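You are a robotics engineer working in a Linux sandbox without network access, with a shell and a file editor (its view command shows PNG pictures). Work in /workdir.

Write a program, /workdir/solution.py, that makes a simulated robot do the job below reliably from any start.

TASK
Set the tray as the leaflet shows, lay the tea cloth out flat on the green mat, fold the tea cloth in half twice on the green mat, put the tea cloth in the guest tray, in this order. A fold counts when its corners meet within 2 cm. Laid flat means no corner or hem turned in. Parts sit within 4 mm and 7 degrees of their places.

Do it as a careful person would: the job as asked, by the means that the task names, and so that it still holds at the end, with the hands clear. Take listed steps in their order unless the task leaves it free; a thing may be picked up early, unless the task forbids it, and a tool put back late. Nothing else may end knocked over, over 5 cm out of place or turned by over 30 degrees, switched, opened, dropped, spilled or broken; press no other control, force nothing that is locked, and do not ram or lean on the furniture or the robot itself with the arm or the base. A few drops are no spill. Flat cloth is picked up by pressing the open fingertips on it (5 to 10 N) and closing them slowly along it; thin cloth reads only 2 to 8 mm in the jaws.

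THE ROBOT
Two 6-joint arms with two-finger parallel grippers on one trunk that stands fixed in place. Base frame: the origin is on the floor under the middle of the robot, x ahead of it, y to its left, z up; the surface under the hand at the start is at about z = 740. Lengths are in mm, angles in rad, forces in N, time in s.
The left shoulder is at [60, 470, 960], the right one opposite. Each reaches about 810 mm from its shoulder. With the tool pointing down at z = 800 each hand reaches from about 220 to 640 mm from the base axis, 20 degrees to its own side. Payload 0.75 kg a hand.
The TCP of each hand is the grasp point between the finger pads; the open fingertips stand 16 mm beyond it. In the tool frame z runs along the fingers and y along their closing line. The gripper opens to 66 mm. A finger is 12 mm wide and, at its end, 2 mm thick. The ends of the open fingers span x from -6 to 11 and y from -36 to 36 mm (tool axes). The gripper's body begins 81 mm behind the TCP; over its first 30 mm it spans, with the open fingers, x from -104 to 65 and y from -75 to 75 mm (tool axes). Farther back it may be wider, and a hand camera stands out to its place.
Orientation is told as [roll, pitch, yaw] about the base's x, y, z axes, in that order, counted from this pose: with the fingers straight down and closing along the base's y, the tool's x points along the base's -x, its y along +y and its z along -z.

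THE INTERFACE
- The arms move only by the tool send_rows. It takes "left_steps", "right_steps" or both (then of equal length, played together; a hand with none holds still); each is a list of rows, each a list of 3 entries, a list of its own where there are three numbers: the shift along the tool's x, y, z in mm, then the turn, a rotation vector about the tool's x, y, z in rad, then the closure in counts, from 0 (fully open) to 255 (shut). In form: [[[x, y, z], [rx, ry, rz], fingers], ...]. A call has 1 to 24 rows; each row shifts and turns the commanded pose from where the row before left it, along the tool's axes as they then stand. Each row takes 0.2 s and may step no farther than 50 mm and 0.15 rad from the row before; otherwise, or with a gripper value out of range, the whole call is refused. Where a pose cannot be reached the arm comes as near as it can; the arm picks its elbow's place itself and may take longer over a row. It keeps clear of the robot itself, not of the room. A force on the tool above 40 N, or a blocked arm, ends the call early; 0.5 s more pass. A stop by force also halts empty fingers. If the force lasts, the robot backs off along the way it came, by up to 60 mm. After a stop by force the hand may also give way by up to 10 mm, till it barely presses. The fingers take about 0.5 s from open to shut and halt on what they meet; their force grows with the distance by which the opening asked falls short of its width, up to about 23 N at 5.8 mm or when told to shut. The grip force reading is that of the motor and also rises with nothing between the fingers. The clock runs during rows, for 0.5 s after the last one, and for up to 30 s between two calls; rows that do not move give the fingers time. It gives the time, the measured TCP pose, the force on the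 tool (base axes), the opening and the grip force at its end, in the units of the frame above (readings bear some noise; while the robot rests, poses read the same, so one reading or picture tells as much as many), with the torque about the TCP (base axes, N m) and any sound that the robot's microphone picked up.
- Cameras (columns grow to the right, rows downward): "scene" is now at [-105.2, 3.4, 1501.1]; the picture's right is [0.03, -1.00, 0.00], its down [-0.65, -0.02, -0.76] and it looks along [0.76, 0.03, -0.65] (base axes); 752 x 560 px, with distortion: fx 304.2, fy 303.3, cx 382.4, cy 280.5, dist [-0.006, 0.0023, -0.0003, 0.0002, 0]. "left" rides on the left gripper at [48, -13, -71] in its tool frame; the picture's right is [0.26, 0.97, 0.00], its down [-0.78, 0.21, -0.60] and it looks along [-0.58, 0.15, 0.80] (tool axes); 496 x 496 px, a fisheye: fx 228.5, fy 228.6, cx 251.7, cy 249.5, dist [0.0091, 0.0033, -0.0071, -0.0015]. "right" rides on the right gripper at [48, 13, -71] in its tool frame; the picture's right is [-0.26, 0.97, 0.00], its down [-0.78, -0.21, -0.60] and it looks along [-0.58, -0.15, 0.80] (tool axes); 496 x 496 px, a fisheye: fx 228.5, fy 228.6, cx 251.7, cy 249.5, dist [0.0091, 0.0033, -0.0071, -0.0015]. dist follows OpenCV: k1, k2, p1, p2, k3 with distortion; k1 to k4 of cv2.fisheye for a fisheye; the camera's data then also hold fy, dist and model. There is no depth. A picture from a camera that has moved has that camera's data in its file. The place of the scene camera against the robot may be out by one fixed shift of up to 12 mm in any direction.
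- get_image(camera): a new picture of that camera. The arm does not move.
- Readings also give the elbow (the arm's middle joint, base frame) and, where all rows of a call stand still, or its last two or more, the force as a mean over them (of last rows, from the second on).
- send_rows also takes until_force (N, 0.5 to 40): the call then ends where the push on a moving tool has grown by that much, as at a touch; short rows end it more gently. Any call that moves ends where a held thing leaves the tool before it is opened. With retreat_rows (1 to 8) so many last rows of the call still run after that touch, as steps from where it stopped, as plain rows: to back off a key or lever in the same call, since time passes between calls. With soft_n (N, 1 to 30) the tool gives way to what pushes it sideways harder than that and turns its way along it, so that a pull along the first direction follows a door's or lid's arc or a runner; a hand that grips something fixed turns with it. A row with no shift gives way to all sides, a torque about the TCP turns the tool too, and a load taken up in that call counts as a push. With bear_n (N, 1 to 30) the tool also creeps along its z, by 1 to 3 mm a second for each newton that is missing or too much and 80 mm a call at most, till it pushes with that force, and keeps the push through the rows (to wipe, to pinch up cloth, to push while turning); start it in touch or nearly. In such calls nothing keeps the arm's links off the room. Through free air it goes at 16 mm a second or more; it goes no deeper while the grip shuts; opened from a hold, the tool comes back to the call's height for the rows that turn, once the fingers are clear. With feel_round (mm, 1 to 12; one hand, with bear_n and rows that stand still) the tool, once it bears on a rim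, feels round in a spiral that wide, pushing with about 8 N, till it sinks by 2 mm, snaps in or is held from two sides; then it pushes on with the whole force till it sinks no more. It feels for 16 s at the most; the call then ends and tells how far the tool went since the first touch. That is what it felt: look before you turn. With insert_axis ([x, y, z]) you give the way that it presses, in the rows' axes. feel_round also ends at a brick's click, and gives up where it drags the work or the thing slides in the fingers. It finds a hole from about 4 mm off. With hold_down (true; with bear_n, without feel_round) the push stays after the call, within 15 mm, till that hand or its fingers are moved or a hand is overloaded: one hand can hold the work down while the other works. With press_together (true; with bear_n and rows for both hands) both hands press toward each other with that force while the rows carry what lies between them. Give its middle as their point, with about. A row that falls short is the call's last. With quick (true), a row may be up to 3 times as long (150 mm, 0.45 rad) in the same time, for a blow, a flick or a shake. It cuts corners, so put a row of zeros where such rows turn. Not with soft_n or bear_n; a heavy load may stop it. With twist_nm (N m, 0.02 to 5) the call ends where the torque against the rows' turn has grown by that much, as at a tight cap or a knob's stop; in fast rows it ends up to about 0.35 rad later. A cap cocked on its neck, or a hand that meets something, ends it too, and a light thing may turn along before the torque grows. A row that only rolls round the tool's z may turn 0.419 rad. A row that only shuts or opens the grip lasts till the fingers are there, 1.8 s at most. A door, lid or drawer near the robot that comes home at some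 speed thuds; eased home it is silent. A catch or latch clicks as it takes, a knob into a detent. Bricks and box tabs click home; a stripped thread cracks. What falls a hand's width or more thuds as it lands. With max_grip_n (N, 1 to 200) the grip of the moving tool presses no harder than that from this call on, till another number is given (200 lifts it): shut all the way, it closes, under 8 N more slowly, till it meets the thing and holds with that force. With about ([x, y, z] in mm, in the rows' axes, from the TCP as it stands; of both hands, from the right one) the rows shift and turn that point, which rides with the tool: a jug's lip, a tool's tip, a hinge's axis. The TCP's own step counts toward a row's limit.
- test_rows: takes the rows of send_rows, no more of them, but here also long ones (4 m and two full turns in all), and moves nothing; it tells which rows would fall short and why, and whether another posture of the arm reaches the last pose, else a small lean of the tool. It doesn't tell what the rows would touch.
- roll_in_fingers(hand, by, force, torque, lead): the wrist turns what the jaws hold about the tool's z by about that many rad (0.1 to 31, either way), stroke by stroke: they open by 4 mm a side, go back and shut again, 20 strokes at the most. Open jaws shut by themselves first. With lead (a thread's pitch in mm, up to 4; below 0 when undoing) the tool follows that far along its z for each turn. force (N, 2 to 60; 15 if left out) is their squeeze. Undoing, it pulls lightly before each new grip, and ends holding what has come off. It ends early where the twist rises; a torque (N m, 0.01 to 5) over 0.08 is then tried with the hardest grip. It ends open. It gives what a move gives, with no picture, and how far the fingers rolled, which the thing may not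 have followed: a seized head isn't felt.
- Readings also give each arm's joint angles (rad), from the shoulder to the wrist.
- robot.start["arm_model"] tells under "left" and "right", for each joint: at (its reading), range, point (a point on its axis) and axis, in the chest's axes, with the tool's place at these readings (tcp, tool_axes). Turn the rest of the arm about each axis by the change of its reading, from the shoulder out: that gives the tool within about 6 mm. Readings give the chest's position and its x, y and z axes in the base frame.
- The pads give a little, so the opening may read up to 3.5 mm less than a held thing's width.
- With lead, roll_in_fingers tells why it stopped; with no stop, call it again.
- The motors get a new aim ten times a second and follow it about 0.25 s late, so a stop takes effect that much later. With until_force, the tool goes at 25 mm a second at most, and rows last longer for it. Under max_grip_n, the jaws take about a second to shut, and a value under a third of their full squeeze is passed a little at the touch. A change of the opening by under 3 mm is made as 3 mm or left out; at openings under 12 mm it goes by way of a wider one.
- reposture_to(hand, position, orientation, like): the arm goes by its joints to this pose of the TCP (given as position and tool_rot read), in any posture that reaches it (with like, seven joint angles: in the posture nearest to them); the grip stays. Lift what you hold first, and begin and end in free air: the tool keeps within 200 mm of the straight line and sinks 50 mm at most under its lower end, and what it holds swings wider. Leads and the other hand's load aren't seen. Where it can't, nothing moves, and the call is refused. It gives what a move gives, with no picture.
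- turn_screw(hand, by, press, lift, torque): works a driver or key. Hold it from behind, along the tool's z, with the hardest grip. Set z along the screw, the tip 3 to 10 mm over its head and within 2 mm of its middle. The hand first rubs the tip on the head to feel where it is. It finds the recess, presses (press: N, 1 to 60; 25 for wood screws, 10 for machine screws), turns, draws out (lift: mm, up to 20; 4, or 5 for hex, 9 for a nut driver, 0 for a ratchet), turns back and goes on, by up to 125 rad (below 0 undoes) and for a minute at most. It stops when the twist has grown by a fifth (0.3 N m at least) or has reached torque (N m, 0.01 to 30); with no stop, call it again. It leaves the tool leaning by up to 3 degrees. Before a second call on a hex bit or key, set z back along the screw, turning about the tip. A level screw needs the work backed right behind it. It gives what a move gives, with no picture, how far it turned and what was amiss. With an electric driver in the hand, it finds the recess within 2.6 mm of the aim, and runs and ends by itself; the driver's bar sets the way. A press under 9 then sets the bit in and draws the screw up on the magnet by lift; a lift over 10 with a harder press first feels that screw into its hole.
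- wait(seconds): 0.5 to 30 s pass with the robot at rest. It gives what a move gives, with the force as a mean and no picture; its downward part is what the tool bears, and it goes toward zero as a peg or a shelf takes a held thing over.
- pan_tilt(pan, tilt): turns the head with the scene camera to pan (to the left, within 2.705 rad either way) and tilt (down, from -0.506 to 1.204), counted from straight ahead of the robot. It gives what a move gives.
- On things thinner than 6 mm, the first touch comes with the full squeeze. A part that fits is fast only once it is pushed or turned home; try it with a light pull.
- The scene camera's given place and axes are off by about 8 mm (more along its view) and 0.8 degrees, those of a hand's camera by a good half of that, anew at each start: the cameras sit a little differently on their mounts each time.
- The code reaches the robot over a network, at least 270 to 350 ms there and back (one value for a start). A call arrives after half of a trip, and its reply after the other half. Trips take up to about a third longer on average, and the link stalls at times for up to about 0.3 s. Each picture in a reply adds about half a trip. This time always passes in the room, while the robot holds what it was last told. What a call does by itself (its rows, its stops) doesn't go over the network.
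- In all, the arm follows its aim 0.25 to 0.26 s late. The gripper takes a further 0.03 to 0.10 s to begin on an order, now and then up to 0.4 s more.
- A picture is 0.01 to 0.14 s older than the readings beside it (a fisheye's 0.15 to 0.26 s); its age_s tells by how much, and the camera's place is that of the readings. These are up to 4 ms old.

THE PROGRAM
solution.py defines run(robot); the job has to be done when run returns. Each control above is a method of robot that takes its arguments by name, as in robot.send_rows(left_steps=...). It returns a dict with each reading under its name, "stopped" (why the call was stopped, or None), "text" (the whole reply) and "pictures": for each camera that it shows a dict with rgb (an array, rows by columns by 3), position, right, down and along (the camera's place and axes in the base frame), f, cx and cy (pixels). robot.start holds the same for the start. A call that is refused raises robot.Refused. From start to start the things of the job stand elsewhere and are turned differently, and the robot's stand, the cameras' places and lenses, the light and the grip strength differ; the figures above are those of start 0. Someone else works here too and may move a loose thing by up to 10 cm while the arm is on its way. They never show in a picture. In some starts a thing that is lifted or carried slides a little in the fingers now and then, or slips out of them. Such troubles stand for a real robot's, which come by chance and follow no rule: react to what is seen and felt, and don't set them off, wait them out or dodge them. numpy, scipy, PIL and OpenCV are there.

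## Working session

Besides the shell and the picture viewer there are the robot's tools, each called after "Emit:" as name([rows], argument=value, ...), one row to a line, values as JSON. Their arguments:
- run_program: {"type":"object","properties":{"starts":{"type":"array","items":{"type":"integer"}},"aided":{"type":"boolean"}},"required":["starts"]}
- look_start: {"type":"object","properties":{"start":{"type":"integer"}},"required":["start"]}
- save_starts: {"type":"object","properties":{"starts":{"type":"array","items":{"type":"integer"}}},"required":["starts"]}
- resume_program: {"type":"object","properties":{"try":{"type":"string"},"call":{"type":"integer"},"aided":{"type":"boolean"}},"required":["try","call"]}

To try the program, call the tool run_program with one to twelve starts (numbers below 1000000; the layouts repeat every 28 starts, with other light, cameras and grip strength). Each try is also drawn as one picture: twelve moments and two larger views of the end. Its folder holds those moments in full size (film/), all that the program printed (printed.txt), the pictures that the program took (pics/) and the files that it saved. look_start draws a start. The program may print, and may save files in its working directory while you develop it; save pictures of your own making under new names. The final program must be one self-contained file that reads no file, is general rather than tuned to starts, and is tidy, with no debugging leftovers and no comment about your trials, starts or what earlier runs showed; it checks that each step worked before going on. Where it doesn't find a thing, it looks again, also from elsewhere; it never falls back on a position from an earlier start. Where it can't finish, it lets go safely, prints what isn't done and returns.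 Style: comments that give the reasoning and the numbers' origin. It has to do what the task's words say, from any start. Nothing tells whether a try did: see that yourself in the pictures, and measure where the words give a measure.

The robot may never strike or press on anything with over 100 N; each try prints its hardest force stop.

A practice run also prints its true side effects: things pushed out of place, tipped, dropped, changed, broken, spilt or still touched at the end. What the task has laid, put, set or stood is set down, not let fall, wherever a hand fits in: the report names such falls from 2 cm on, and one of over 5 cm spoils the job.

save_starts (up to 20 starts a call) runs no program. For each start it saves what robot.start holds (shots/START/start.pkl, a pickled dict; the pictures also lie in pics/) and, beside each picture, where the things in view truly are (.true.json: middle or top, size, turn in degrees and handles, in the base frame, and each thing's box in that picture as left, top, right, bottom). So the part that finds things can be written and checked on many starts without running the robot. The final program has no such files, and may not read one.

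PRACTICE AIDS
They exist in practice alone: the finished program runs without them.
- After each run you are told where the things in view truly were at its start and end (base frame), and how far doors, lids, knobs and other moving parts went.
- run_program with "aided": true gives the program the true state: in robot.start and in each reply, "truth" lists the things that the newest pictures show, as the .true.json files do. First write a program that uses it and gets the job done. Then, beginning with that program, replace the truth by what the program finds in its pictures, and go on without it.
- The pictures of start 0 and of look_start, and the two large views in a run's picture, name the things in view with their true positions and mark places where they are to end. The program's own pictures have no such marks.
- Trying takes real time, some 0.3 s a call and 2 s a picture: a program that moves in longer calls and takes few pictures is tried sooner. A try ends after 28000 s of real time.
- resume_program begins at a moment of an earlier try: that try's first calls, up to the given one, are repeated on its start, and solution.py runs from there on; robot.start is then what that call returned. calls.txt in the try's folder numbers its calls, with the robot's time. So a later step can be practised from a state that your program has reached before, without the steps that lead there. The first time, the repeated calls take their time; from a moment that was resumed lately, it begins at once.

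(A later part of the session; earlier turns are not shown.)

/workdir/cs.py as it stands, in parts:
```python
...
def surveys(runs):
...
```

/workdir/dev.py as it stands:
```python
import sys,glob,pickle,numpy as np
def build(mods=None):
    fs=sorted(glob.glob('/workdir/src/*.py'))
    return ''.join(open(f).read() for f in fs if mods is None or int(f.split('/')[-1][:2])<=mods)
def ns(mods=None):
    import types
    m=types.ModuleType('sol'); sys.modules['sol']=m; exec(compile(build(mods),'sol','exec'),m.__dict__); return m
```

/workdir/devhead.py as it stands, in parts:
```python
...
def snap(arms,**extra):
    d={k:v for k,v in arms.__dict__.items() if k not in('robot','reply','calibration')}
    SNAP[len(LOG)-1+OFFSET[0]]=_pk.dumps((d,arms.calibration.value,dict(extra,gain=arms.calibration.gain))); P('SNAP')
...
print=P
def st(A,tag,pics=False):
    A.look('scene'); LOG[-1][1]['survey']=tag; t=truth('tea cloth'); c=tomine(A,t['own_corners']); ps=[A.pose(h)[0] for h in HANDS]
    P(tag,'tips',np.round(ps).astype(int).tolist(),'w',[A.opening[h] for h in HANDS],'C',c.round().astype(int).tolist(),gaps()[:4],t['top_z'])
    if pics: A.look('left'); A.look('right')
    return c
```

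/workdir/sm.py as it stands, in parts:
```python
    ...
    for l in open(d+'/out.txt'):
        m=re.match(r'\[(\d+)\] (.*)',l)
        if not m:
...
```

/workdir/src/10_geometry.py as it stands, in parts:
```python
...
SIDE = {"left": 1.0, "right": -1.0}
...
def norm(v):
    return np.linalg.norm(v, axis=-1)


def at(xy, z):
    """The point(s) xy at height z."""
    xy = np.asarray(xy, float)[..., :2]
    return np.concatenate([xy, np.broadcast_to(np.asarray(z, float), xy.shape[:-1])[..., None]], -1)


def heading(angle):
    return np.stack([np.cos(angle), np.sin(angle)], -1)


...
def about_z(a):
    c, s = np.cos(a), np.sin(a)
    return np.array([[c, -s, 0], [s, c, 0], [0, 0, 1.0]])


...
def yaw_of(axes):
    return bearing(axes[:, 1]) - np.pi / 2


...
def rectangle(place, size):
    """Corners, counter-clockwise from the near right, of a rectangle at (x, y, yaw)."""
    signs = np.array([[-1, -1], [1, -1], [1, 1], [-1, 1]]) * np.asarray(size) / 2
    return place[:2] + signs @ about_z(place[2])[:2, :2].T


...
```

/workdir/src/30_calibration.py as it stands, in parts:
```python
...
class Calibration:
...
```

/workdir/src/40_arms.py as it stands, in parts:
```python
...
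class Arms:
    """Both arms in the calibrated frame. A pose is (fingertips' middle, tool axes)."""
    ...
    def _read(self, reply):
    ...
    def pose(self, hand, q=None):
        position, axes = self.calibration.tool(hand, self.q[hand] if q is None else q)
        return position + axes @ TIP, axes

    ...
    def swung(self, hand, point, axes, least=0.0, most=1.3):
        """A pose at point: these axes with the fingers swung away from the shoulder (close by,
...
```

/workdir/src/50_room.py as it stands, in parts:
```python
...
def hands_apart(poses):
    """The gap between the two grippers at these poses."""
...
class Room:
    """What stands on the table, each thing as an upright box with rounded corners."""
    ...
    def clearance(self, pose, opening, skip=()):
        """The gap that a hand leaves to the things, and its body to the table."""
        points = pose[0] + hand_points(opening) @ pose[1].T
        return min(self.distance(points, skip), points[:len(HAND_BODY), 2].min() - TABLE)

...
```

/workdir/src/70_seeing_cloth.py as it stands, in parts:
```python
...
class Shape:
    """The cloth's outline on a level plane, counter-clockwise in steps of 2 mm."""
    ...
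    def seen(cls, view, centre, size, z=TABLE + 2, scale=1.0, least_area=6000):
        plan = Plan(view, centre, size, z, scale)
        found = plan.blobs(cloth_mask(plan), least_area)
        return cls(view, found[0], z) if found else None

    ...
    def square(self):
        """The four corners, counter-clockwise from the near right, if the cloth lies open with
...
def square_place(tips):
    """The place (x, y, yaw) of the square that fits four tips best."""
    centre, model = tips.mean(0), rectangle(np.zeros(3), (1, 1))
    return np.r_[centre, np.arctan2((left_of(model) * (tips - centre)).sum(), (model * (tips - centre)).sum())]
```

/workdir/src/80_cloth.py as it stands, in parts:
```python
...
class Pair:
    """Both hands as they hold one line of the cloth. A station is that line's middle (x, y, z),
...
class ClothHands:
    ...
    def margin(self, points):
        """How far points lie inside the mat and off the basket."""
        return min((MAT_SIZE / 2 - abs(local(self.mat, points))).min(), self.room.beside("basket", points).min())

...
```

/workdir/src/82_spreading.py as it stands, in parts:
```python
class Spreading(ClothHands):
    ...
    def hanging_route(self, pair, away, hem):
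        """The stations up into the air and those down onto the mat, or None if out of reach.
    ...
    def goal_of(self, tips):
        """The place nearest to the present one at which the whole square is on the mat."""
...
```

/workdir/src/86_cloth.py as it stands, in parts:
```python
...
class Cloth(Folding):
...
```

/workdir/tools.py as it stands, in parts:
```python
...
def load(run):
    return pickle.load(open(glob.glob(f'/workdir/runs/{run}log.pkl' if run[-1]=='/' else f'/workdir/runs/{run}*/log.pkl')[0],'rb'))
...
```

```bash
cd /workdir && cat sv.py; cat cs.py; cat t19.py; timeout 200 python3 sv.py 084 9,21,18,14 1:7 2>&1 | tail -3
```

```text
"sv.py run starts n: the first n surveys, top view"
import sys; from tools import *
import dev
S=dev.ns(); ims=[]; n0,n1=[int(x) for x in sys.argv[3].split(':')]
for s in sys.argv[2].split(','):
    run=f'{sys.argv[1]}_start{s}/'; V,c,_=views(run,S); L=load(run); row=[]; last=None
    for i,v in V.items():
        if 'survey' not in L[i][1] or v.name!='scene' or 'tea cloth' not in v.truth: continue
        T=v.truth; C=np.array(T['tea cloth']['own_corners'],float)
        if last is not None and abs(C-last).max()<3: continue
        last=C.copy(); C[:,:2]=S.world(c.value['mat'],C[:,:2]-T['green mat']['top'][:2])
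        p=S.Plan(v,c.value['mat'][:2]+[-10,60],(460,560),742,1.8); im=up(p.image,.6); h,w=im.shape[:2]
        for k,q in enumerate(C):
            r,cc=(v.on_plane(v.project(q),742)[:2]-p.origin)/1.8; cv2.circle(im,(int(w-1-cc),int(h-1-r)),4,[(255,0,0),(255,255,0),(0,255,255),(255,0,255)][k],1)
        cv2.putText(im,'%s:%d %s'%(s,i,L[i][1]['survey']),(3,14),0,.5,(255,255,0),1); row.append(im)
    row=row[n0:n1]; ims+=row+[np.zeros((5,5,3),np.uint8)]*(n1-n0-len(row))
sheet(ims,min(n1-n0,6),'a')
"cached cloth surveys: list of (tag, view, true corners, calibration values, things)"
import sys,os,glob,pickle; from tools import *
import dev
S=dev.ns()
def surveys(runs):
    out=[]
    for rn in runs:
        f=f'/tmp/cs_{rn}.pkl'
        if not os.path.exists(f):
            rows=[]
            for d in sorted(glob.glob(f'runs/{rn}_start*')):
                if not os.path.exists(d+'/out.txt') or 'SURVEY' not in open(d+'/out.txt').read(): continue
                run=d[5:]+'/'; V,c,_=views(run,S); L=load(run); last=None; sn=pickle.load(open(d+'/snap.pkl','rb'))
                for i,v in V.items():
                    if i not in sn or v.name!='scene' or 'tea cloth' not in v.truth: continue
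                    T=v.truth; C=np.array(T['tea cloth']['own_corners'],float)
                    if last is not None and abs(C-last).max()<3: continue
                    last=C.copy(); C[:,:2]=S.world(c.value['mat'],C[:,:2]-T['green mat']['top'][:2])
                    d2=dict(v.__dict__); d2['image']=np.clip(v.image,0,255).astype(np.float16)
                    rows.append((f'{run[:3]}/{run[9:-1]}:{i} {L[i][1]["survey"]}',d2,C,c.value,pickle.loads(sn[i])[2]['things'],T['tea cloth']['lies_open']))
            pickle.dump(rows,open(f,'wb'))
        for tag,d2,C,val,things,op in pickle.load(open(f,'rb')):
            v=S.View.__new__(S.View); v.__dict__.update(d2); v.image=v.image.astype(np.float32); out.append((tag,v,C,val,things,op))
    return out
from cs import *
np.set_printoptions(precision=2,suppress=True,linewidth=200)
X=[];Y=[];G=[];tags=[]
for tag,v,C,val,things,op in surveys(['083','084']):
    if op<.38 or op>.93 or C[:,2].max()>800 or 'fold' in tag or 'first' in tag or 'second' in tag or 'into' in tag: continue
    sh=S.Shape.seen(v,val['mat'][:2],(560,1300))
    if sh is None: continue
    Q=v.on_plane(v.project(C),742)[:,:2]; tags.append(tag)
    for a in sh.corners:
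        for b in sh.corners:
            line=a.tip-b.tip
            if S.norm(line)<140 or (sh.outline.mean(0)-a.tip)@S.left_of(line)>0: continue
            da,db=S.norm(Q-a.tip),S.norm(Q-b.tip); y=da.min()<20 and db.min()<20 and (da.argmin()-db.argmin())%2==1
            L=2*(len(sh.edge(a,b))-1); ch=S.norm(line)
            X.append([1,abs(a.striped)+abs(b.striped),a.striped*b.striped==-1,a.striped*b.striped==1,int(a.angle<1.75)+int(b.angle<1.75),int(a.angle>2)+int(b.angle>2),int(a.angle<1.2)+int(b.angle<1.2),sh.hem(a,b),max(ch-300,0)/20,max(290-ch,0)/50,max(L-320,0)/50,max(285-L,0)/50]); Y.append(y); G.append(len(tags)-1)
X=np.array(X,float);Y=np.array(Y,float);G=np.array(G); w=np.zeros(X.shape[1])
for _ in range(30):
    p=1/(1+np.exp(-X@w)); w+=np.linalg.solve(X.T*(p*(1-p))@X+.5*np.eye(len(w)),X.T@(Y-p)-.5*w)
print(dict(zip('1 st cons incons sharp blunt acute hem long short Llong Lshort'.split(),w.round(2))),len(Y),Y.sum())
s=X@w; ok=0;n=0
for g,t in enumerate(tags):
    m=G==g
    if not m.any(): continue
    best=s[m].argmax(); n+=Y[m].any(); ok+=Y[m][best]
    if not Y[m][best]: print(t,'best %.1f'%s[m][best],'have',Y[m].sum(),s[m][Y[m]>0])
print(ok,n,len(tags))
for lo,hi in((-9,-3),(-3,-2),(-2,-1),(-1,0),(0,1),(1,9)): m=(s>lo)&(s<=hi); print(lo,hi,m.sum(),Y[m].mean())
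```

View /workdir/v/a.png

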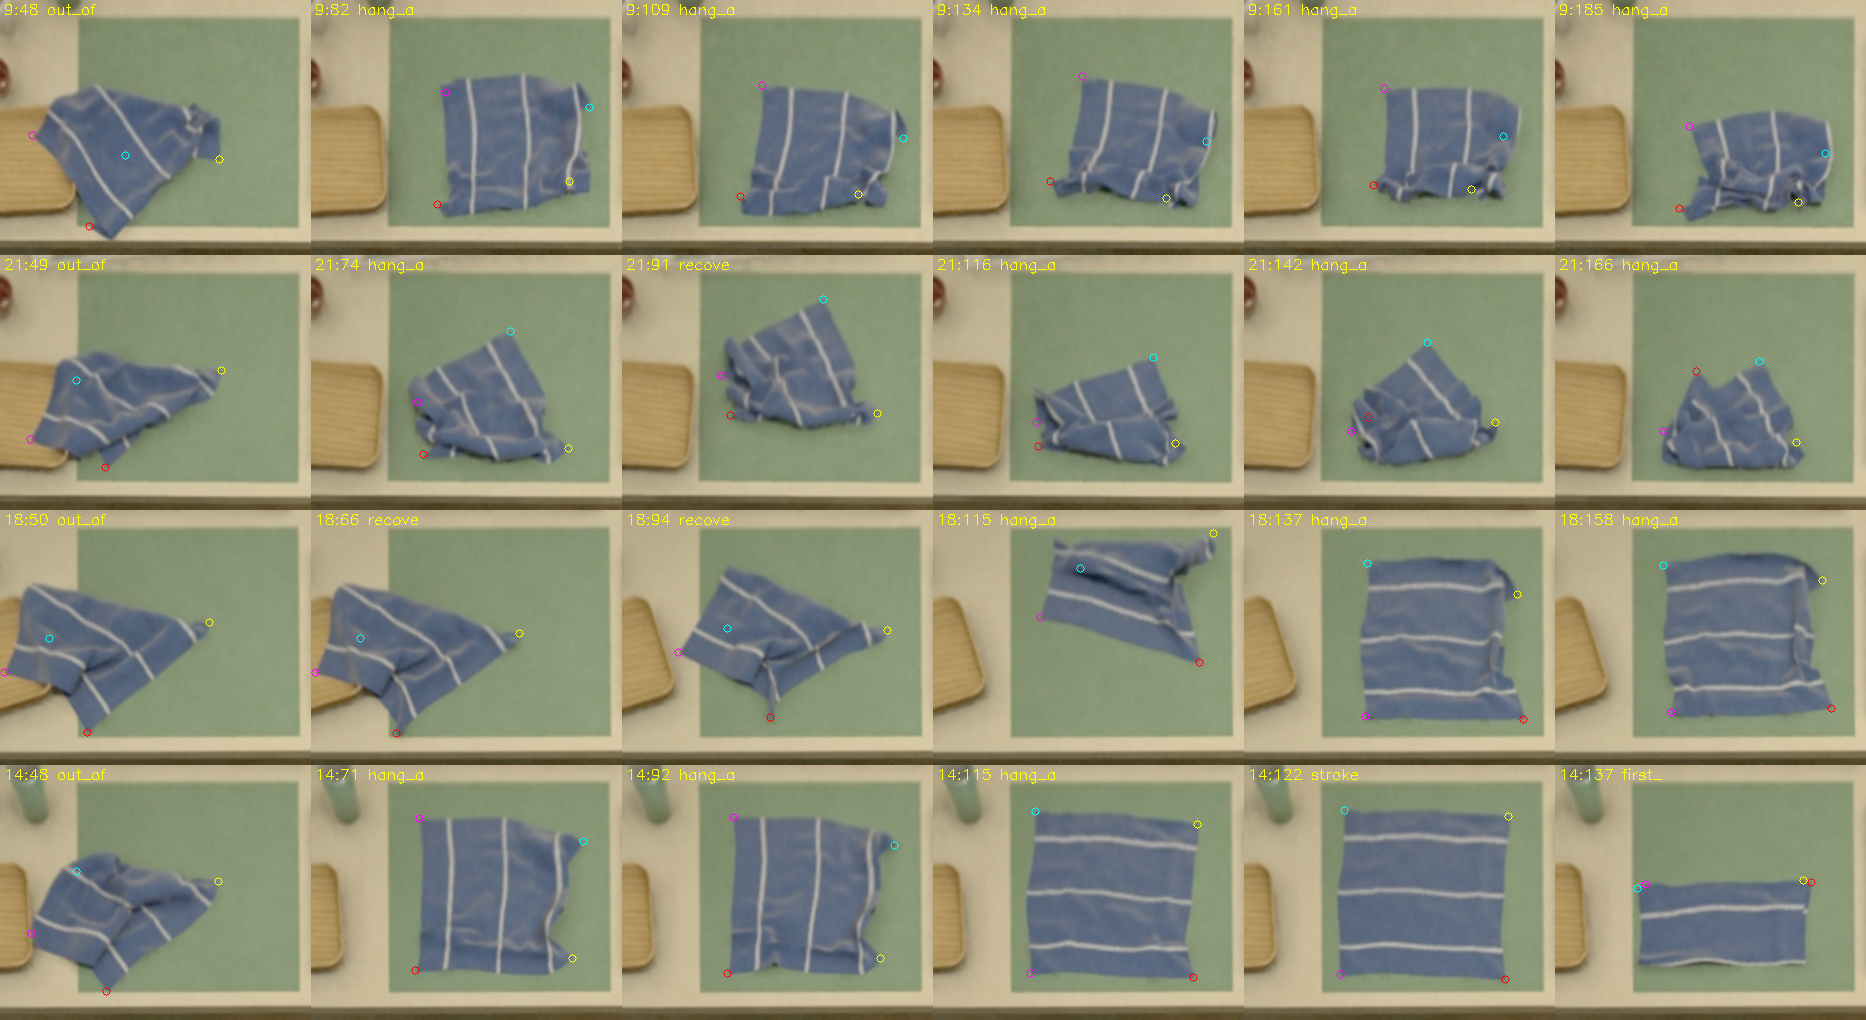

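```bash
cd /workdir && cat tools.py | head -80; cat dev.py
```

```text
import numpy as np, cv2, pickle, glob, json
from PIL import Image
def load(run):
    return pickle.load(open(glob.glob(f'/workdir/runs/{run}log.pkl' if run[-1]=='/' else f'/workdir/runs/{run}*/log.pkl')[0],'rb'))
def project(c,P):
    P=np.asarray(P,float)-c['position']
    x,y,z=P@c['right'],P@c['down'],P@c['along']; k=c['dist']
    if c['model']=='fisheye':
        r=np.hypot(x,y)+1e-9; t=np.arctan2(r,z); t2=t*t
        s=t*(1+t2*(k[0]+t2*(k[1]+t2*(k[2]+t2*k[3]))))/r; u,v=x*s,y*s
    else:
        a,b=x/z,y/z; r2=a*a+b*b; s=1+r2*(k[0]+r2*(k[1]+r2*k[4]))
        u=a*s+2*k[2]*a*b+k[3]*(r2+2*a*a); v=b*s+k[2]*(r2+2*b*b)+2*k[3]*a*b
    return np.stack([c['cx']+c['f']*u,c['cy']+c['fy']*v],-1)
def plane(c,o,ex,ey,w,h,interp=cv2.INTER_CUBIC):
    i,j=np.meshgrid(np.arange(w)-w/2,np.arange(h)-h/2)
    uv=project(c,np.array(o)+i[...,None]*np.array(ex)+j[...,None]*np.array(ey)).astype(np.float32)
    return cv2.remap(c['rgb'],uv[...,0],uv[...,1],interp)
def lookat(c,P,span=100,n=400):
    d=np.array(P)-c['position']; d/=np.linalg.norm(d); ex=np.cross(d,[0,0,1.]); ex/=np.linalg.norm(ex); ey=np.cross(d,ex)
    return plane(c,P,ex*span/n,ey*span/n,n,n)
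def sheet(ims,cols,name):
    h=max(i.shape[0] for i in ims); w=max(i.shape[1] for i in ims); rows=-(-len(ims)//cols)
    W=np.zeros((rows*h,cols*w,3),np.uint8)
    for k,i in enumerate(ims):
        if i.ndim==2: i=np.dstack([i]*3)
        W[k//cols*h:k//cols*h+i.shape[0],k%cols*w:k%cols*w+i.shape[1]]=i
    Image.fromarray(W).save('/workdir/v/'+name+'.png')
def pics(run,cams=None,first=0,cols=4,name='a',scale=1.0,gamma=1.0):
    L=load(run); ims=[]; idx=[]
    for i,(n,k,r) in enumerate(L):
        if i>=first and n=='get_image' and (cams is None or k['camera'] in cams):
            im=r['pictures'][k['camera']]['rgb']
            if k['camera']=='scene': im=im[32:528,128:624]
            im=(255*(im/255.)**gamma).astype(np.uint8)
            im=cv2.resize(im,None,fx=scale,fy=scale,interpolation=cv2.INTER_AREA); cv2.putText(im,str(i),(5,20),0,.6,(255,255,0),2); ims.append(im); idx.append(i)
    sheet(ims,cols,name); return idx
def views(run,S=None,call=None):
    "calibrated Views of a run: {index:View}, calibration"
    import dev
    S=S or dev.ns(); d=glob.glob(f'/workdir/runs/{run}'+'*'*(run[-1]!='/'))[0]; sn=pickle.load(open(d+'/snap.pkl','rb'))
    v=pickle.loads(sn[call or max(sn)])[1]; c=S.Calibration(v['mat'],v['tray']); c.value=v; out={}; op={'left':66,'right':66}
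    for i,(n,k,r) in enumerate(load(run)):
        for h in op: op[h]=r.get(h+'_grip_width',op[h])
        if n=='get_image':
            w=S.View(k['camera'],r['pictures'][k['camera']]); w.opening=op.get(k['camera']); w.truth={t['name']:t for t in r.get('truth') or []}; out[i]=c.place(w)
    gain=pickle.loads(sn[call or max(sn)])[2].get('gain')
    if gain:
        for w in out.values(): w.image*=gain[w.name]
    else:
        for n in ('scene','left','right'):
            vs=[w for w in out.values() if w.name==n]
            if vs: c.balance(vs)
    return out,c,S
def up(im,g=.8): return (255*(np.clip(im,0,255)/255.)**g).astype(np.uint8)[::-1,::-1].copy()
def plans(run,size=160,scale=.4,cols=4,z=742,first=0,marks=True,cams=('left','right')):
    V,c,S=views(run); L=load(run); ims=[]; C=None
    for i,v in V.items():
        t=v.truth
        if 'green mat' in t: m=t['green mat']['top'][:2]
        if i<first or 'centre' not in L[i][1]: continue
        sz=L[i][1].get('size',size); sc=scale*sz/size
        p=S.Plan(v,L[i][1]['centre'],sz,z,sc); im=up(p.image,.7); n=im.shape[0]-1
        if marks and 'tea cloth' in t:
            C=np.array(t['tea cloth']['own_corners']); C[:,:2]=S.world(c.value['mat'],C[:,:2]-m)
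            for k,q in enumerate(C):
                w=v.on_plane(v.project(q),z); r,cc=(w[:2]-p.origin)/sc; cv2.circle(im,(int(n-cc),int(n-r)),4,[(255,0,0),(255,255,0),(0,255,255),(255,0,255)][k],1)
        cv2.putText(im,str(i),(5,20),0,.6,(255,255,0),2); ims.append(im)
    sheet(ims,cols,'a')
def sides(run,cols=6,first=0,span=130,n=300):
    V,c,S=views(run); L=load(run); ims=[]
    for i,v in V.items():
        if i<first or 'point' not in L[i][1]: continue
        Pp=np.array(L[i][1]['point'],float); d=S.unit(Pp-v.position); ex=S.unit(np.cross(d,[0,0,1.])); ey=np.cross(d,ex)
        g=(np.mgrid[:n,:n]-n/2)*span/n
        im=up(v.colours(Pp+g[1][...,None]*ex+g[0][...,None]*ey),.6)[::-1,::-1].copy()
        cv2.putText(im,str(i)+' '+L[i][1].get('tag',''),(5,20),0,.5,(255,255,0),1); ims.append(im)
    sheet(ims,cols,'a')
def shot(s,S):
    "balanced scene View of a saved start, its truth, mat, tray"
import sys,glob,pickle,numpy as np
def build(mods=None):
    fs=sorted(glob.glob('/workdir/src/*.py'))
    return ''.join(open(f).read() for f in fs if mods is None or int(f.split('/')[-1][:2])<=mods)
def ns(mods=None):
    import types
    m=types.ModuleType('sol'); sys.modules['sol']=m; exec(compile(build(mods),'sol','exec'),m.__dict__); return m
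```

```bash
cd /workdir && cat > t21.py <<'E'
from tools import *
import dev,pickle
S=dev.ns(); np.set_printoptions(precision=2,suppress=True,linewidth=200)
def arms_at(run,i):
    L=load(run); sn=pickle.load(open(f'runs/{run}snap.pkl','rb')); k=max(j for j in sn if j<=i); d,v,extra=pickle.loads(sn[k])
    a=S.Arms.__new__(S.Arms); a.__dict__.update(d); a.calibration=S.Calibration(v['mat'],v['tray']); a.calibration.value=v
    j=i
    while 'left_position' not in L[j][2]: j-=1
    a._read(L[j][2]); room=S.Room(); room.things.update(extra['things']); return a,room
if __name__=='__main__':
  for run,i,away in (('084_start18/',89,True),('084_start18/',173,True),('084_start21/',86,True)):
    a,room=arms_at(run,i); J=S.Cloth(a,room); pair=S.Pair(a,room,{h:a.pose(h) for h in S.HANDS},upright=True)
    print(run,i,pair.start,[round(S.yaw_of(pair.axes[h]),2) for h in S.HANDS],J.mat)
    orig=pair.paths
    def paths(st,leans=0.0):
        for k,(x,y,z,angle,span) in enumerate(st):
            swing=S.about_z(angle-pair.start[3])
            poses=[a.swung(h,S.at([x,y]+S.SIDE[h]*span/2*S.heading(angle),z),swing@pair.axes[h]) for h in S.HANDS]
            if not all(poses): print('  unreachable',k,st[k],[bool(p) for p in poses]); return None
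            g=S.hands_apart(poses); c=min(room.clearance(p,0.) for p in poses)
            if g<6 or c<3: print('  tight',k,st[k],g,c); return None
        return 1
    pair.paths=paths; J.hanging_route(pair,away,True)
E
timeout 300 python3 t21.py 2>&1
```

```text
084_start18/ 89 [371.34 137.2  760.27   2.18 158.91] [np.float64(-0.23), np.float64(-4.65)] [463.81  29.86   0.  ]
  tight 0 [379.68 128.88 825.32   2.14 158.91] 5.662424051171736 61.00793533593685
  tight 0 [379.17 128.88 825.32   2.14 158.91] 5.664616682378983 61.00793533593685
  tight 0 [378.66 128.88 825.32   2.14 158.91] 1.9437396748329345 61.00793533593685
  tight 0 [378.15 128.88 825.32   2.14 158.91] 1.9437396748329345 61.00793533593685
  tight 0 [377.64 128.88 825.32   2.14 158.91] 1.9437396748329345 61.00793533593685
  tight 0 [377.13 128.88 825.32   2.14 158.91] 1.9437396748329345 61.00793533593685
  tight 0 [376.61 128.88 825.32   2.14 158.91] 1.9437396748329345 61.090142912111844
084_start18/ 173 [443.1  -87.73 755.08  -2.96 195.44] [np.float64(-1.7), np.float64(1.45)] [463.81  29.86   0.  ]
  unreachable 6 [ 653.81   14.86 1033.     -4.71  195.44] [False, True]
  unreachable 6 [ 638.81   14.86 1033.     -4.71  195.44] [False, True]
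  unreachable 6 [ 623.81   14.86 1033.     -4.71  195.44] [False, True]
  unreachable 6 [ 608.81   14.86 1033.     -4.71  195.44] [False, True]
  unreachable 6 [ 593.81   14.86 1033.     -4.71  195.44] [False, True]
  unreachable 6 [ 578.81   14.86 1033.     -4.71  195.44] [False, True]
  unreachable 7 [563.81  14.86 996.65  -4.71 195.44] [False, True]
084_start21/ 86 [338.07 -74.69 760.14   1.51 165.15] [np.float64(-1.21), np.float64(-4.69)] [463.02 -72.35  -0.01]
  tight 0 [348.61 -73.51 825.22   1.51 165.15] -1.1096450798010835 90.56272438286538
  tight 0 [348.1  -73.51 825.22   1.51 165.15] -1.1096450798010835 90.05241401978554
  tight 0 [347.59 -73.51 825.22   1.51 165.15] -1.1096450798010835 89.5421036567057
  tight 0 [347.08 -73.51 825.22   1.51 165.15] -1.1096450798010835 89.03179329362587
  tight 0 [346.57 -73.51 825.22   1.51 165.15] -1.1096450798010835 88.52148293054609
  tight 0 [346.06 -73.51 825.22   1.51 165.15] -1.1096450798010835 88.01117256746625
  tight 0 [345.55 -73.51 825.22   1.51 165.15] -1.1096450798010835 87.50086220438641
```

```bash
cd /workdir && cat > t22.py <<'E'
from t21 import *
import re,glob
for d in sorted(glob.glob('runs/084_start*')):
    run=d[5:]+'/'; txt=open(d+'/out.txt').read().split('\n'); L=None
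    ev=[(int(re.match(r'\[(\d+)\]',l)[1]),l) for l in txt if re.match(r'\[\d+\] (> |SURVEY|pinched|STOP)',l)]
    for k,(i,l) in enumerate(ev):
        if '> hang' not in l: continue
        L=L or load(run); j,l2=next(((j,m) for j,m in ev[k+1:] if 'SURVEY' in m),(None,None))
        if j is None: continue
        p=[n for n,m in ev if i<n<j and 'pinched' in m]
        if not p: continue
        sp=[]
        for n in range(p[-1],j-2):
            r=L[n][2]
            if 'left_position' in r: sp.append('%d%s(%.0f,%.0f)'%(S.norm((np.array(r['left_position'])-r['right_position'])[:2]),'!' if r['stopped'] else '',r['left_contact_force'][1],r['right_contact_force'][1]))
        tips=eval(l[l.index('{'):]); print(run,i,'tips %d'%S.norm(np.subtract(*tips.values())),[m.split('pinched')[1] for n,m in ev if i<n<j and 'pinched' in m],' '.join(sp[:7]),'->',l2.split()[6])
E
timeout 500 python3 t22.py 2>&1
```

```text
084_start1/ 49 tips 281 [' [2.5, 2.1]'] 211(-4,-0) 213(4,1) 219(0,2) 228(1,-1) 228(2,-1) 218(-4,3) 221(0,1) -> 0.79
084_start1/ 128 tips 304 [' [2.2, 1.9]'] 240(-5,4) 232(4,-1) 240(-0,0) 241(-1,1) 236(-5,4) 240(-2,-1) 230(2,-2) -> 0.89
084_start14/ 48 tips 284 [' [2.3, 2.4]'] 201(-3,3) 200(4,2) 203(1,2) 216(1,-0) 216(0,0) 204(-6,3) 206(-3,1) -> 0.78
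084_start14/ 71 tips 285 [' [2.2, 2.4]'] 207(-3,2) 205(3,-0) 218(-1,-1) 218(-1,-1) 207(-5,2) 209(-0,1) 201(3,-3) -> 0.79
084_start14/ 92 tips 284 [' [2.3, 2.5]'] 229(-1,2) 231(-5,3) 238(-2,-1) 242(3,-2) 242(4,-1) 235(2,2) 237(-1,-1) -> 0.94
084_start17/ 48 tips 288 [' [2.3, 1.7]'] 225(-2,0) 232(3,3) 239(-1,1) 239(-0,-1) 228(-4,3) 227(0,0) 217(3,-4) -> 0.84
084_start17/ 71 tips 295 [' [2.3, 2.1]'] 240(-2,5) 240(-4,3) 240(4,-2) 248(-0,-2) 248(-0,-2) 236(-4,2) 238(-1,1) -> 0.94
084_start18/ 66 tips 279 [' [2.9, 0.0]', ' [2.0]'] 166(-1,3) 161(2,3) 162(2,3) -> 0.53
084_start18/ 94 tips 311 [' [2.9, 5.2]'] 218(-4,4) 223(-4,-2) 219(-1,0) 220(-1,2) 224(2,-2) 234(-4,2) 240(-0,3) -> 0.51
084_start18/ 115 tips 295 [' [2.3, 2.3]'] 223(-3,4) 220(2,-2) 234(0,-1) 234(-0,-1) 221(-3,5) 221(-2,2) 216(3,-4) -> 0.84
084_start18/ 137 tips 288 [' [2.3, 2.3]'] 222(-4,2) 222(2,-3) 235(2,-1) 235(2,-1) 221(-4,4) 221(-0,1) 212(4,-2) -> 0.85
084_start18/ 158 tips 227 [' [2.3, 2.6]'] 198(-6,4) 196(-2,-4) 198(-2,-0) 187(-3,4) -> 0.61
084_start21/ 49 tips 269 [' [3.6, 2.4]'] 208(-2,3) 209(3,-0) 216(0,-1) 216(1,-1) 206(-4,2) 205(0,-0) 192(3,-5) -> 0.47
084_start21/ 74 tips 254 [' [4.6, 3.4]'] 167(-2,1) 164(2,-1) 165(2,-0) -> 0.45
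084_start21/ 91 tips 260 [' [3.8, 2.6]'] 181(-3,1) 184(-5,-2) 203(-4,4) 212(-1,1) 212(1,0) 205(-5,2) 200(0,1) -> 0.39
084_start21/ 116 tips 261 [' [4.8, 2.2]'] 191(-1,0) 191(4,-3) 201!(2,-1) 207(-2,-3) 207(-0,-2) 197(-5,2) 193(-0,-0) -> 0.40
084_start21/ 142 tips 251 [' [5.5, 3.1]'] 198(-2,1) 203(-1,-2) 210!(2,-3) 215(2,-2) 215(1,-1) 205(-4,2) 205(0,1) -> 0.38
084_start21/ 166 tips 248 [' [4.1, 3.4]'] 192(-2,4) 195(3,2) 207!(4,-1) 205(-4,1) 206(-3,1) 205(4,-2) 207(0,3) -> 0.40
084_start43/ 48 tips 225 [' [1.8, 2.7]'] 184(-2,2) 193(2,-2) 195(-1,-3) 195(-1,-2) 192(-4,3) 191(-1,1) 183(-0,-1) -> 0.45
084_start43/ 72 tips 290 [' [2.7, 2.1]'] 232(-4,2) 233(5,-0) 241!(4,-1) 242(-4,0) 242(-4,0) 240(4,-1) 234(-1,-1) -> 0.62
084_start43/ 94 tips 266 [' [1.8, 2.1]'] 206(-4,2) 207(-2,2) 205(2,-2) 205(2,-2) 209(-3,2) 211(-0,-2) 199(0,-4) -> 0.84
084_start9/ 48 tips 244 [' [2.2, 0.0]', ' [8.3]'] 186(-2,2) 186(2,-3) 186!(0,-1) 187(1,-3) 187(1,-3) 183(-4,4) 176(0,-0) -> 0.64
084_start9/ 82 tips 271 [' [2.9, 3.8]'] 201(0,2) 198(2,-5) 203!(2,-4) 202(0,-3) 201(-1,-2) 199(-3,3) 195(-0,1) -> 0.58
084_start9/ 109 tips 255 [' [2.6, 3.8]'] 179(-2,3) 178(2,-4) 179!(1,-4) 179(3,1) 179(1,0) 177(-3,4) 175(-1,1) -> 0.54
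084_start9/ 134 tips 261 [' [3.8, 4.8]'] 190(-4,4) 183(-4,-2) 183!(-1,-3) 180(-1,2) 180(-2,1) 182(-3,4) 178(0,0) -> 0.49
084_start9/ 161 tips 230 [' [2.6, 4.2]'] 150(-2,4) 151(2,-3) 151!(2,-4) 155(1,0) 155(-1,-0) 150(-5,5) 146(-1,0) -> 0.44
```

```bash
cd /workdir && cat > t23.py <<'E'
from cs import *
np.set_printoptions(precision=1,suppress=True,linewidth=200)
class A: pass
for tag,v,C,val,things,op in surveys(['083','084']):
    if op<.85: continue
    sh=S.Shape.seen(v,val['mat'][:2],(560,1300)); c=sh.square()
    if not c: print(tag,op,'no square'); continue
    J=S.Cloth.__new__(S.Cloth); J.room=S.Room(); J.room.things.update(things); J.mat=val['mat']
    tips=np.array([k.tip for k in c]); sq=S.rectangle(S.square_place(tips),(300,300))
    print(tag,op,'area %.3f askew %.0f astray %.0f'%(sh.area/9e4,S.norm(tips-sq).max(),S.norm(sq-S.rectangle(J.goal_of(tips),(300,300))).max()),'blunt',np.array([k.blunt for k in c]),'true sides',S.norm(C[:,:2]-np.roll(C[:,:2],1,0)).round(),'z',C[:,2],'margin %.0f'%J.margin(tips))
E
timeout 500 python3 t23.py 2>&1
```

```text
083/14:201 stroke 0.89 area 0.845 askew 39 astray 0 blunt [1.8 3.2 4.9 1.2] true sides [284. 288. 233. 252.] z [753. 741. 741. 741.] margin 30
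083/14:208 stroke 0.9 area 0.859 askew 22 astray 0 blunt [4.  6.  4.9 5. ] true sides [291. 291. 240. 266.] z [746. 741. 741. 742.] margin 29
083/14:216 stroke 0.93 area 0.897 askew 29 astray 0 blunt [5.  3.4 5.2 0.6] true sides [293. 295. 246. 272.] z [747. 741. 741. 742.] margin 24
083/14:222 stroke 0.9 area 0.866 askew 27 astray 0 blunt [4.7 6.1 4.1 1.3] true sides [293. 293. 243. 272.] z [745. 741. 741. 742.] margin 27
083/14:230 stroke 0.96 area 0.915 askew 22 astray 4 blunt [4.5 4.  5.1 3.3] true sides [299. 293. 265. 281.] z [747. 741. 741. 747.] margin 21
083/14:236 stroke 0.94 area 0.899 askew 19 astray 0 blunt [4.6 5.1 4.3 6.5] true sides [299. 297. 256. 278.] z [745. 741. 741. 742.] margin 20
083/14:260 hang_a 0.9 no square
083/16:243 hang_a 0.95 no square
083/16:281 hang_a 0.97 no square
083/18:176 hang_a 0.88 area 0.845 askew 33 astray 0 blunt [3.5 4.  3.5 6. ] true sides [283. 288. 247. 291.] z [744. 752. 741. 742.] margin 24
083/18:183 stroke 0.97 area 0.921 askew 11 astray 6 blunt [4.1 5.  4.7 4.7] true sides [295. 291. 282. 292.] z [745. 752. 741. 744.] margin 18
083/18:189 stroke 0.98 area 0.936 askew 7 astray 0 blunt [4.6 4.2 4.  5.3] true sides [294. 297. 292. 292.] z [743. 751. 741. 743.] margin 23
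083/18:196 stroke 0.99 area 0.946 askew 5 astray 0 blunt [4.8 4.  4.2 5.4] true sides [298. 295. 294. 295.] z [744. 751. 741. 744.] margin 19
083/21:175 hang_a 0.88 area 0.845 askew 37 astray 0 blunt [4.7 5.4 5.4 4.2] true sides [284. 273. 231. 295.] z [745. 741. 747. 741.] margin 30
083/21:184 stroke 0.95 area 0.920 askew 12 astray 0 blunt [4.5 4.  4.1 4.4] true sides [291. 288. 286. 295.] z [744. 749. 746. 741.] margin 31
083/21:190 stroke 0.97 area 0.937 askew 7 astray 0 blunt [3.9 4.3 4.3 5.2] true sides [295. 295. 290. 292.] z [742. 749. 744. 741.] margin 29
083/21:198 stroke 0.98 area 0.943 askew 6 astray 0 blunt [4.8 4.8 4.1 6.1] true sides [296. 295. 291. 292.] z [742. 749. 745. 741.] margin 32
083/21:204 stroke 0.97 area 0.946 askew 9 astray 0 blunt [4.1 4.5 4.2 5.3] true sides [296. 296. 292. 292.] z [743. 750. 743. 741.] margin 25
083/22:102 hang_a 0.9 area 0.865 askew 31 astray 0 blunt [ 5.  12.   6.6  6.2] true sides [273. 293. 280. 285.] z [741. 741. 741. 741.] margin 22
083/22:108 stroke 0.97 area 0.934 askew 12 astray 1 blunt [6.2 6.9 1.7 6.6] true sides [283. 292. 297. 292.] z [741. 741. 741. 741.] margin 16
083/22:115 stroke 0.97 area 0.930 askew 10 astray 5 blunt [5.7 7.3 5.1 7.3] true sides [282. 290. 296. 291.] z [741. 741. 741. 741.] margin 15
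083/22:124 stroke 0.98 area 0.940 askew 11 astray 0 blunt [5.5 6.5 4.1 7.1] true sides [285. 296. 296. 294.] z [741. 741. 741. 741.] margin 14
083/22:130 stroke 0.98 area 0.945 askew 17 astray 5 blunt [6.2 8.  6.  6.4] true sides [281. 297. 298. 293.] z [741. 741. 741. 741.] margin 14
083/22:140 stroke 0.97 area 0.930 askew 10 astray 9 blunt [5.4 6.7 8.6 6.6] true sides [277. 291. 295. 285.] z [741. 741. 741. 759.] margin 8
083/22:161 hang_a 0.92 area 0.892 askew 15 astray 0 blunt [3.6 6.8 4.4 5.4] true sides [280. 273. 285. 293.] z [742. 741. 741. 756.] margin 27
083/22:169 stroke 0.96 area 0.940 askew 12 astray 0 blunt [2.8 7.  5.3 5.8] true sides [286. 288. 294. 293.] z [742. 741. 741. 754.] margin 25
083/22:176 stroke 0.98 area 0.963 askew 4 astray 0 blunt [5.1 6.  5.4 6. ] true sides [291. 295. 299. 291.] z [742. 741. 741. 754.] margin 18
083/26:163 hang_a 0.95 area 0.903 askew 15 astray 0 blunt [6.4 6.8 4.2 6.5] true sides [288. 292. 279. 278.] z [743. 741. 741. 741.] margin 25
083/26:171 stroke 0.98 area 0.951 askew 8 astray 0 blunt [4.7 7.  4.4 7.5] true sides [291. 294. 294. 294.] z [744. 741. 741. 741.] margin 21
083/8:86 hang_a 0.92 area 0.878 askew 30 astray 22 blunt [3.4 4.2 4.4 2.8] true sides [284. 277. 250. 300.] z [741. 741. 741. 743.] margin -8
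083/8:93 stroke 0.98 area 0.941 askew 10 astray 6 blunt [3.4 4.5 3.1 5.3] true sides [295. 296. 292. 290.] z [741. 741. 741. 743.] margin 5
083/8:103 stroke 1.0 area 0.961 askew 3 astray 2 blunt [3.4 3.7 4.  5.3] true sides [299. 295. 299. 296.] z [741. 741. 741. 743.] margin 5
084/1:83 stroke 0.88 area 0.847 askew 28 astray 23 blunt [4.6 2.6 5.1 4.2] true sides [285. 284. 244. 292.] z [748. 741. 746. 745.] margin 21
084/1:89 stroke 0.93 area 0.890 askew 24 astray 0 blunt [4.1 3.9 4.1 4.7] true sides [286. 297. 262. 291.] z [742. 741. 743. 745.] margin 35
084/1:98 stroke 0.96 area 0.925 askew 6 astray 0 blunt [4.9 3.  4.3 5.1] true sides [292. 298. 287. 296.] z [743. 742. 744. 745.] margin 20
084/1:110 stroke 0.97 area 0.928 askew 3 astray 1 blunt [5.4 3.8 4.2 5. ] true sides [294. 297. 291. 294.] z [743. 742. 744. 745.] margin 17
084/1:128 stroke 0.97 area 0.933 askew 4 astray 0 blunt [5.6 3.9 4.8 5.5] true sides [295. 300. 292. 292.] z [742. 741. 744. 745.] margin 18
084/1:151 hang_a 0.92 area 0.892 askew 15 astray 0 blunt [4.7 2.4 4.5 4. ] true sides [273. 287. 279. 298.] z [746. 747. 745. 745.] margin 30
084/1:157 stroke 0.98 area 0.953 askew 7 astray 0 blunt [3.8 3.4 4.9 5.4] true sides [290. 295. 292. 296.] z [743. 745. 744. 745.] margin 20
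084/14:115 hang_a 0.97 area 0.938 askew 14 astray 1 blunt [4.3 2.8 5.  5.1] true sides [292. 277. 293. 291.] z [743. 742. 742. 742.] margin 24
084/14:122 stroke 1.0 area 0.974 askew 3 astray 0 blunt [2.8 3.1 5.3 4.3] true sides [296. 296. 296. 295.] z [746. 743. 742. 742.] margin 21
084/17:71 hang_a 0.89 no square
084/17:95 hang_a 0.97 area 0.939 askew 13 astray 0 blunt [4.9 3.5 5.1 7.7] true sides [290. 285. 296. 286.] z [743. 741. 741. 743.] margin 26
084/17:104 stroke 1.0 area 0.975 askew 2 astray 0 blunt [4.7 4.6 5.4 5.5] true sides [295. 296. 299. 298.] z [744. 741. 741. 743.] margin 23
084/18:137 hang_a 0.85 no square
084/18:158 hang_a 0.86 no square
084/43:121 hang_a 0.88 area 0.841 askew 23 astray 15 blunt [11.9  4.5  2.9  4.1] true sides [269. 281. 258. 283.] z [783. 741. 741. 742.] margin 4
084/43:132 stroke 0.94 area 0.890 askew 22 astray 6 blunt [ 7.5  4.8 10.3  3.7] true sides [284. 287. 288. 294.] z [771. 742. 741. 742.] margin 16
084/43:142 stroke 0.95 area 0.908 askew 17 astray 1 blunt [7.6 4.3 9.9 4.7] true sides [287. 287. 290. 298.] z [770. 742. 741. 742.] margin 19
084/43:149 stroke 0.99 area 0.952 askew 8 astray 0 blunt [ 5.5  4.1 45.   4.6] true sides [290. 293. 299. 299.] z [769. 742. 741. 742.] margin 19
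```

```bash
cd /workdir && sed -n 80,100p tools.py; cat > t24.py <<'E'
from tools import *
import json
for s in range(28):
    T={}
    for f in glob.glob(f'shots/{s}/pics/*.true.json'):
        j=json.load(open(f)); j=j if isinstance(j,list) else j.get('things',j)
        for t in j: T[t['name']]=t
    g=lambda n:np.round((T[n].get('centre') or T[n].get('top'))[:2]).astype(int).tolist() if n in T else None
    b=T.get('bamboo basket',{}); known=('green mat','bamboo basket','tea cloth','guest tray','drip bowl','tea mug','tea infuser','mug lid')
    print(s,'mat',g('green mat'),'basket',g('bamboo basket'),b.get('yaw',b.get('turn')),{n:g(n) for n in T if n not in known and (T[n].get('centre') or T[n].get('top'))})
E
timeout 100 python3 t24.py 2>&1 | cut -c1-230
```

```text
    "balanced scene View of a saved start, its truth, mat, tray"
    st=pickle.load(open(f'/workdir/shots/{s}/start.pkl','rb')); v=S.View('scene',st['pictures']['scene'])
    T=json.load(open(glob.glob(f'/workdir/shots/{s}/pics/*scene.true.json')[0])); T=T if isinstance(T,list) else T['things']
    t={x['name']:x for x in T}; m=np.r_[t['green mat']['top'][:2],0.]; c=S.Calibration(m,m-[5,330,0]); c.balance([v]); return v,t,c
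0 mat [465, 30] basket [418, 321] -102.0 {'tray': [413, -300]}
1 mat [465, -70] basket [386, 236] -86.0 {'tray': [413, -400]}
2 mat [415, 80] basket [368, 294] -87.0 {'tray': [363, -250]}
3 mat [465, -70] basket [369, 230] -85.0 {'tray': [413, -400]}
4 mat [465, -70] basket [385, 255] -96.0 {'tray': [413, -400], 'guest tray leaflet': [794, -163]}
5 mat [465, -70] basket [374, 207] -87.0 {'tray': [413, -400]}
6 mat [465, 30] basket [383, 272] -105.0 {'tray': [413, -300]}
7 mat [515, -70] basket None None {'tray': [463, -400]}
8 mat [465, -70] basket [382, 160] -75.0 {'tray': [413, -400]}
9 mat [465, 30] basket [378, 328] -86.0 {'tray': [413, -300]}
10 mat [465, 30] basket [401, 279] -120.0 {'tray': [413, -300]}
11 mat [465, -70] basket [394, 220] -99.0 {'tray': [413, -400], 'guest tray leaflet': [690, -36]}
12 mat [465, -70] basket [373, 202] -86.0 {'tray': [413, -400]}
13 mat [465, -70] basket [379, 234] -86.0 {'tray': [413, -400]}
14 mat [465, -70] basket [394, 307] -87.0 {'tray': [413, -400]}
15 mat [415, -120] basket [348, 253] -90.0 {'tray': [363, -450]}
16 mat [465, 30] basket [390, 286] -88.0 {'tray': [413, -300]}
17 mat [465, -20] basket [387, 272] -102.0 {'tray': [413, -350]}
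18 mat [465, 30] basket [399, 380] -72.0 {'tray': [413, -300]}
19 mat [465, -70] basket [368, 185] -88.0 {'tray': [413, -400]}
20 mat [465, -70] basket [394, 311] -93.0 {'tray': [413, -400]}
21 mat [465, -70] basket [380, 235] -94.0 {'tray': [413, -400]}
22 mat [465, 30] basket [363, 362] -88.0 {'tray': [413, -300]}
23 mat [415, -170] basket [356, 79] -87.0 {'tray': [363, -500], 'guest tray leaflet': [696, -227]}
24 mat [465, -70] basket [383, 172] -97.0 {'tray': [413, -400]}
25 mat [415, -120] basket [348, 158] -90.0 {'tray': [363, -450], 'guest tray leaflet': [768, -175]}
26 mat [465, -70] basket [367, 235] -90.0 {'tray': [413, -400]}
27 mat [465, -70] basket [422, 222] -107.0 {'tray': [413, -400]}
```

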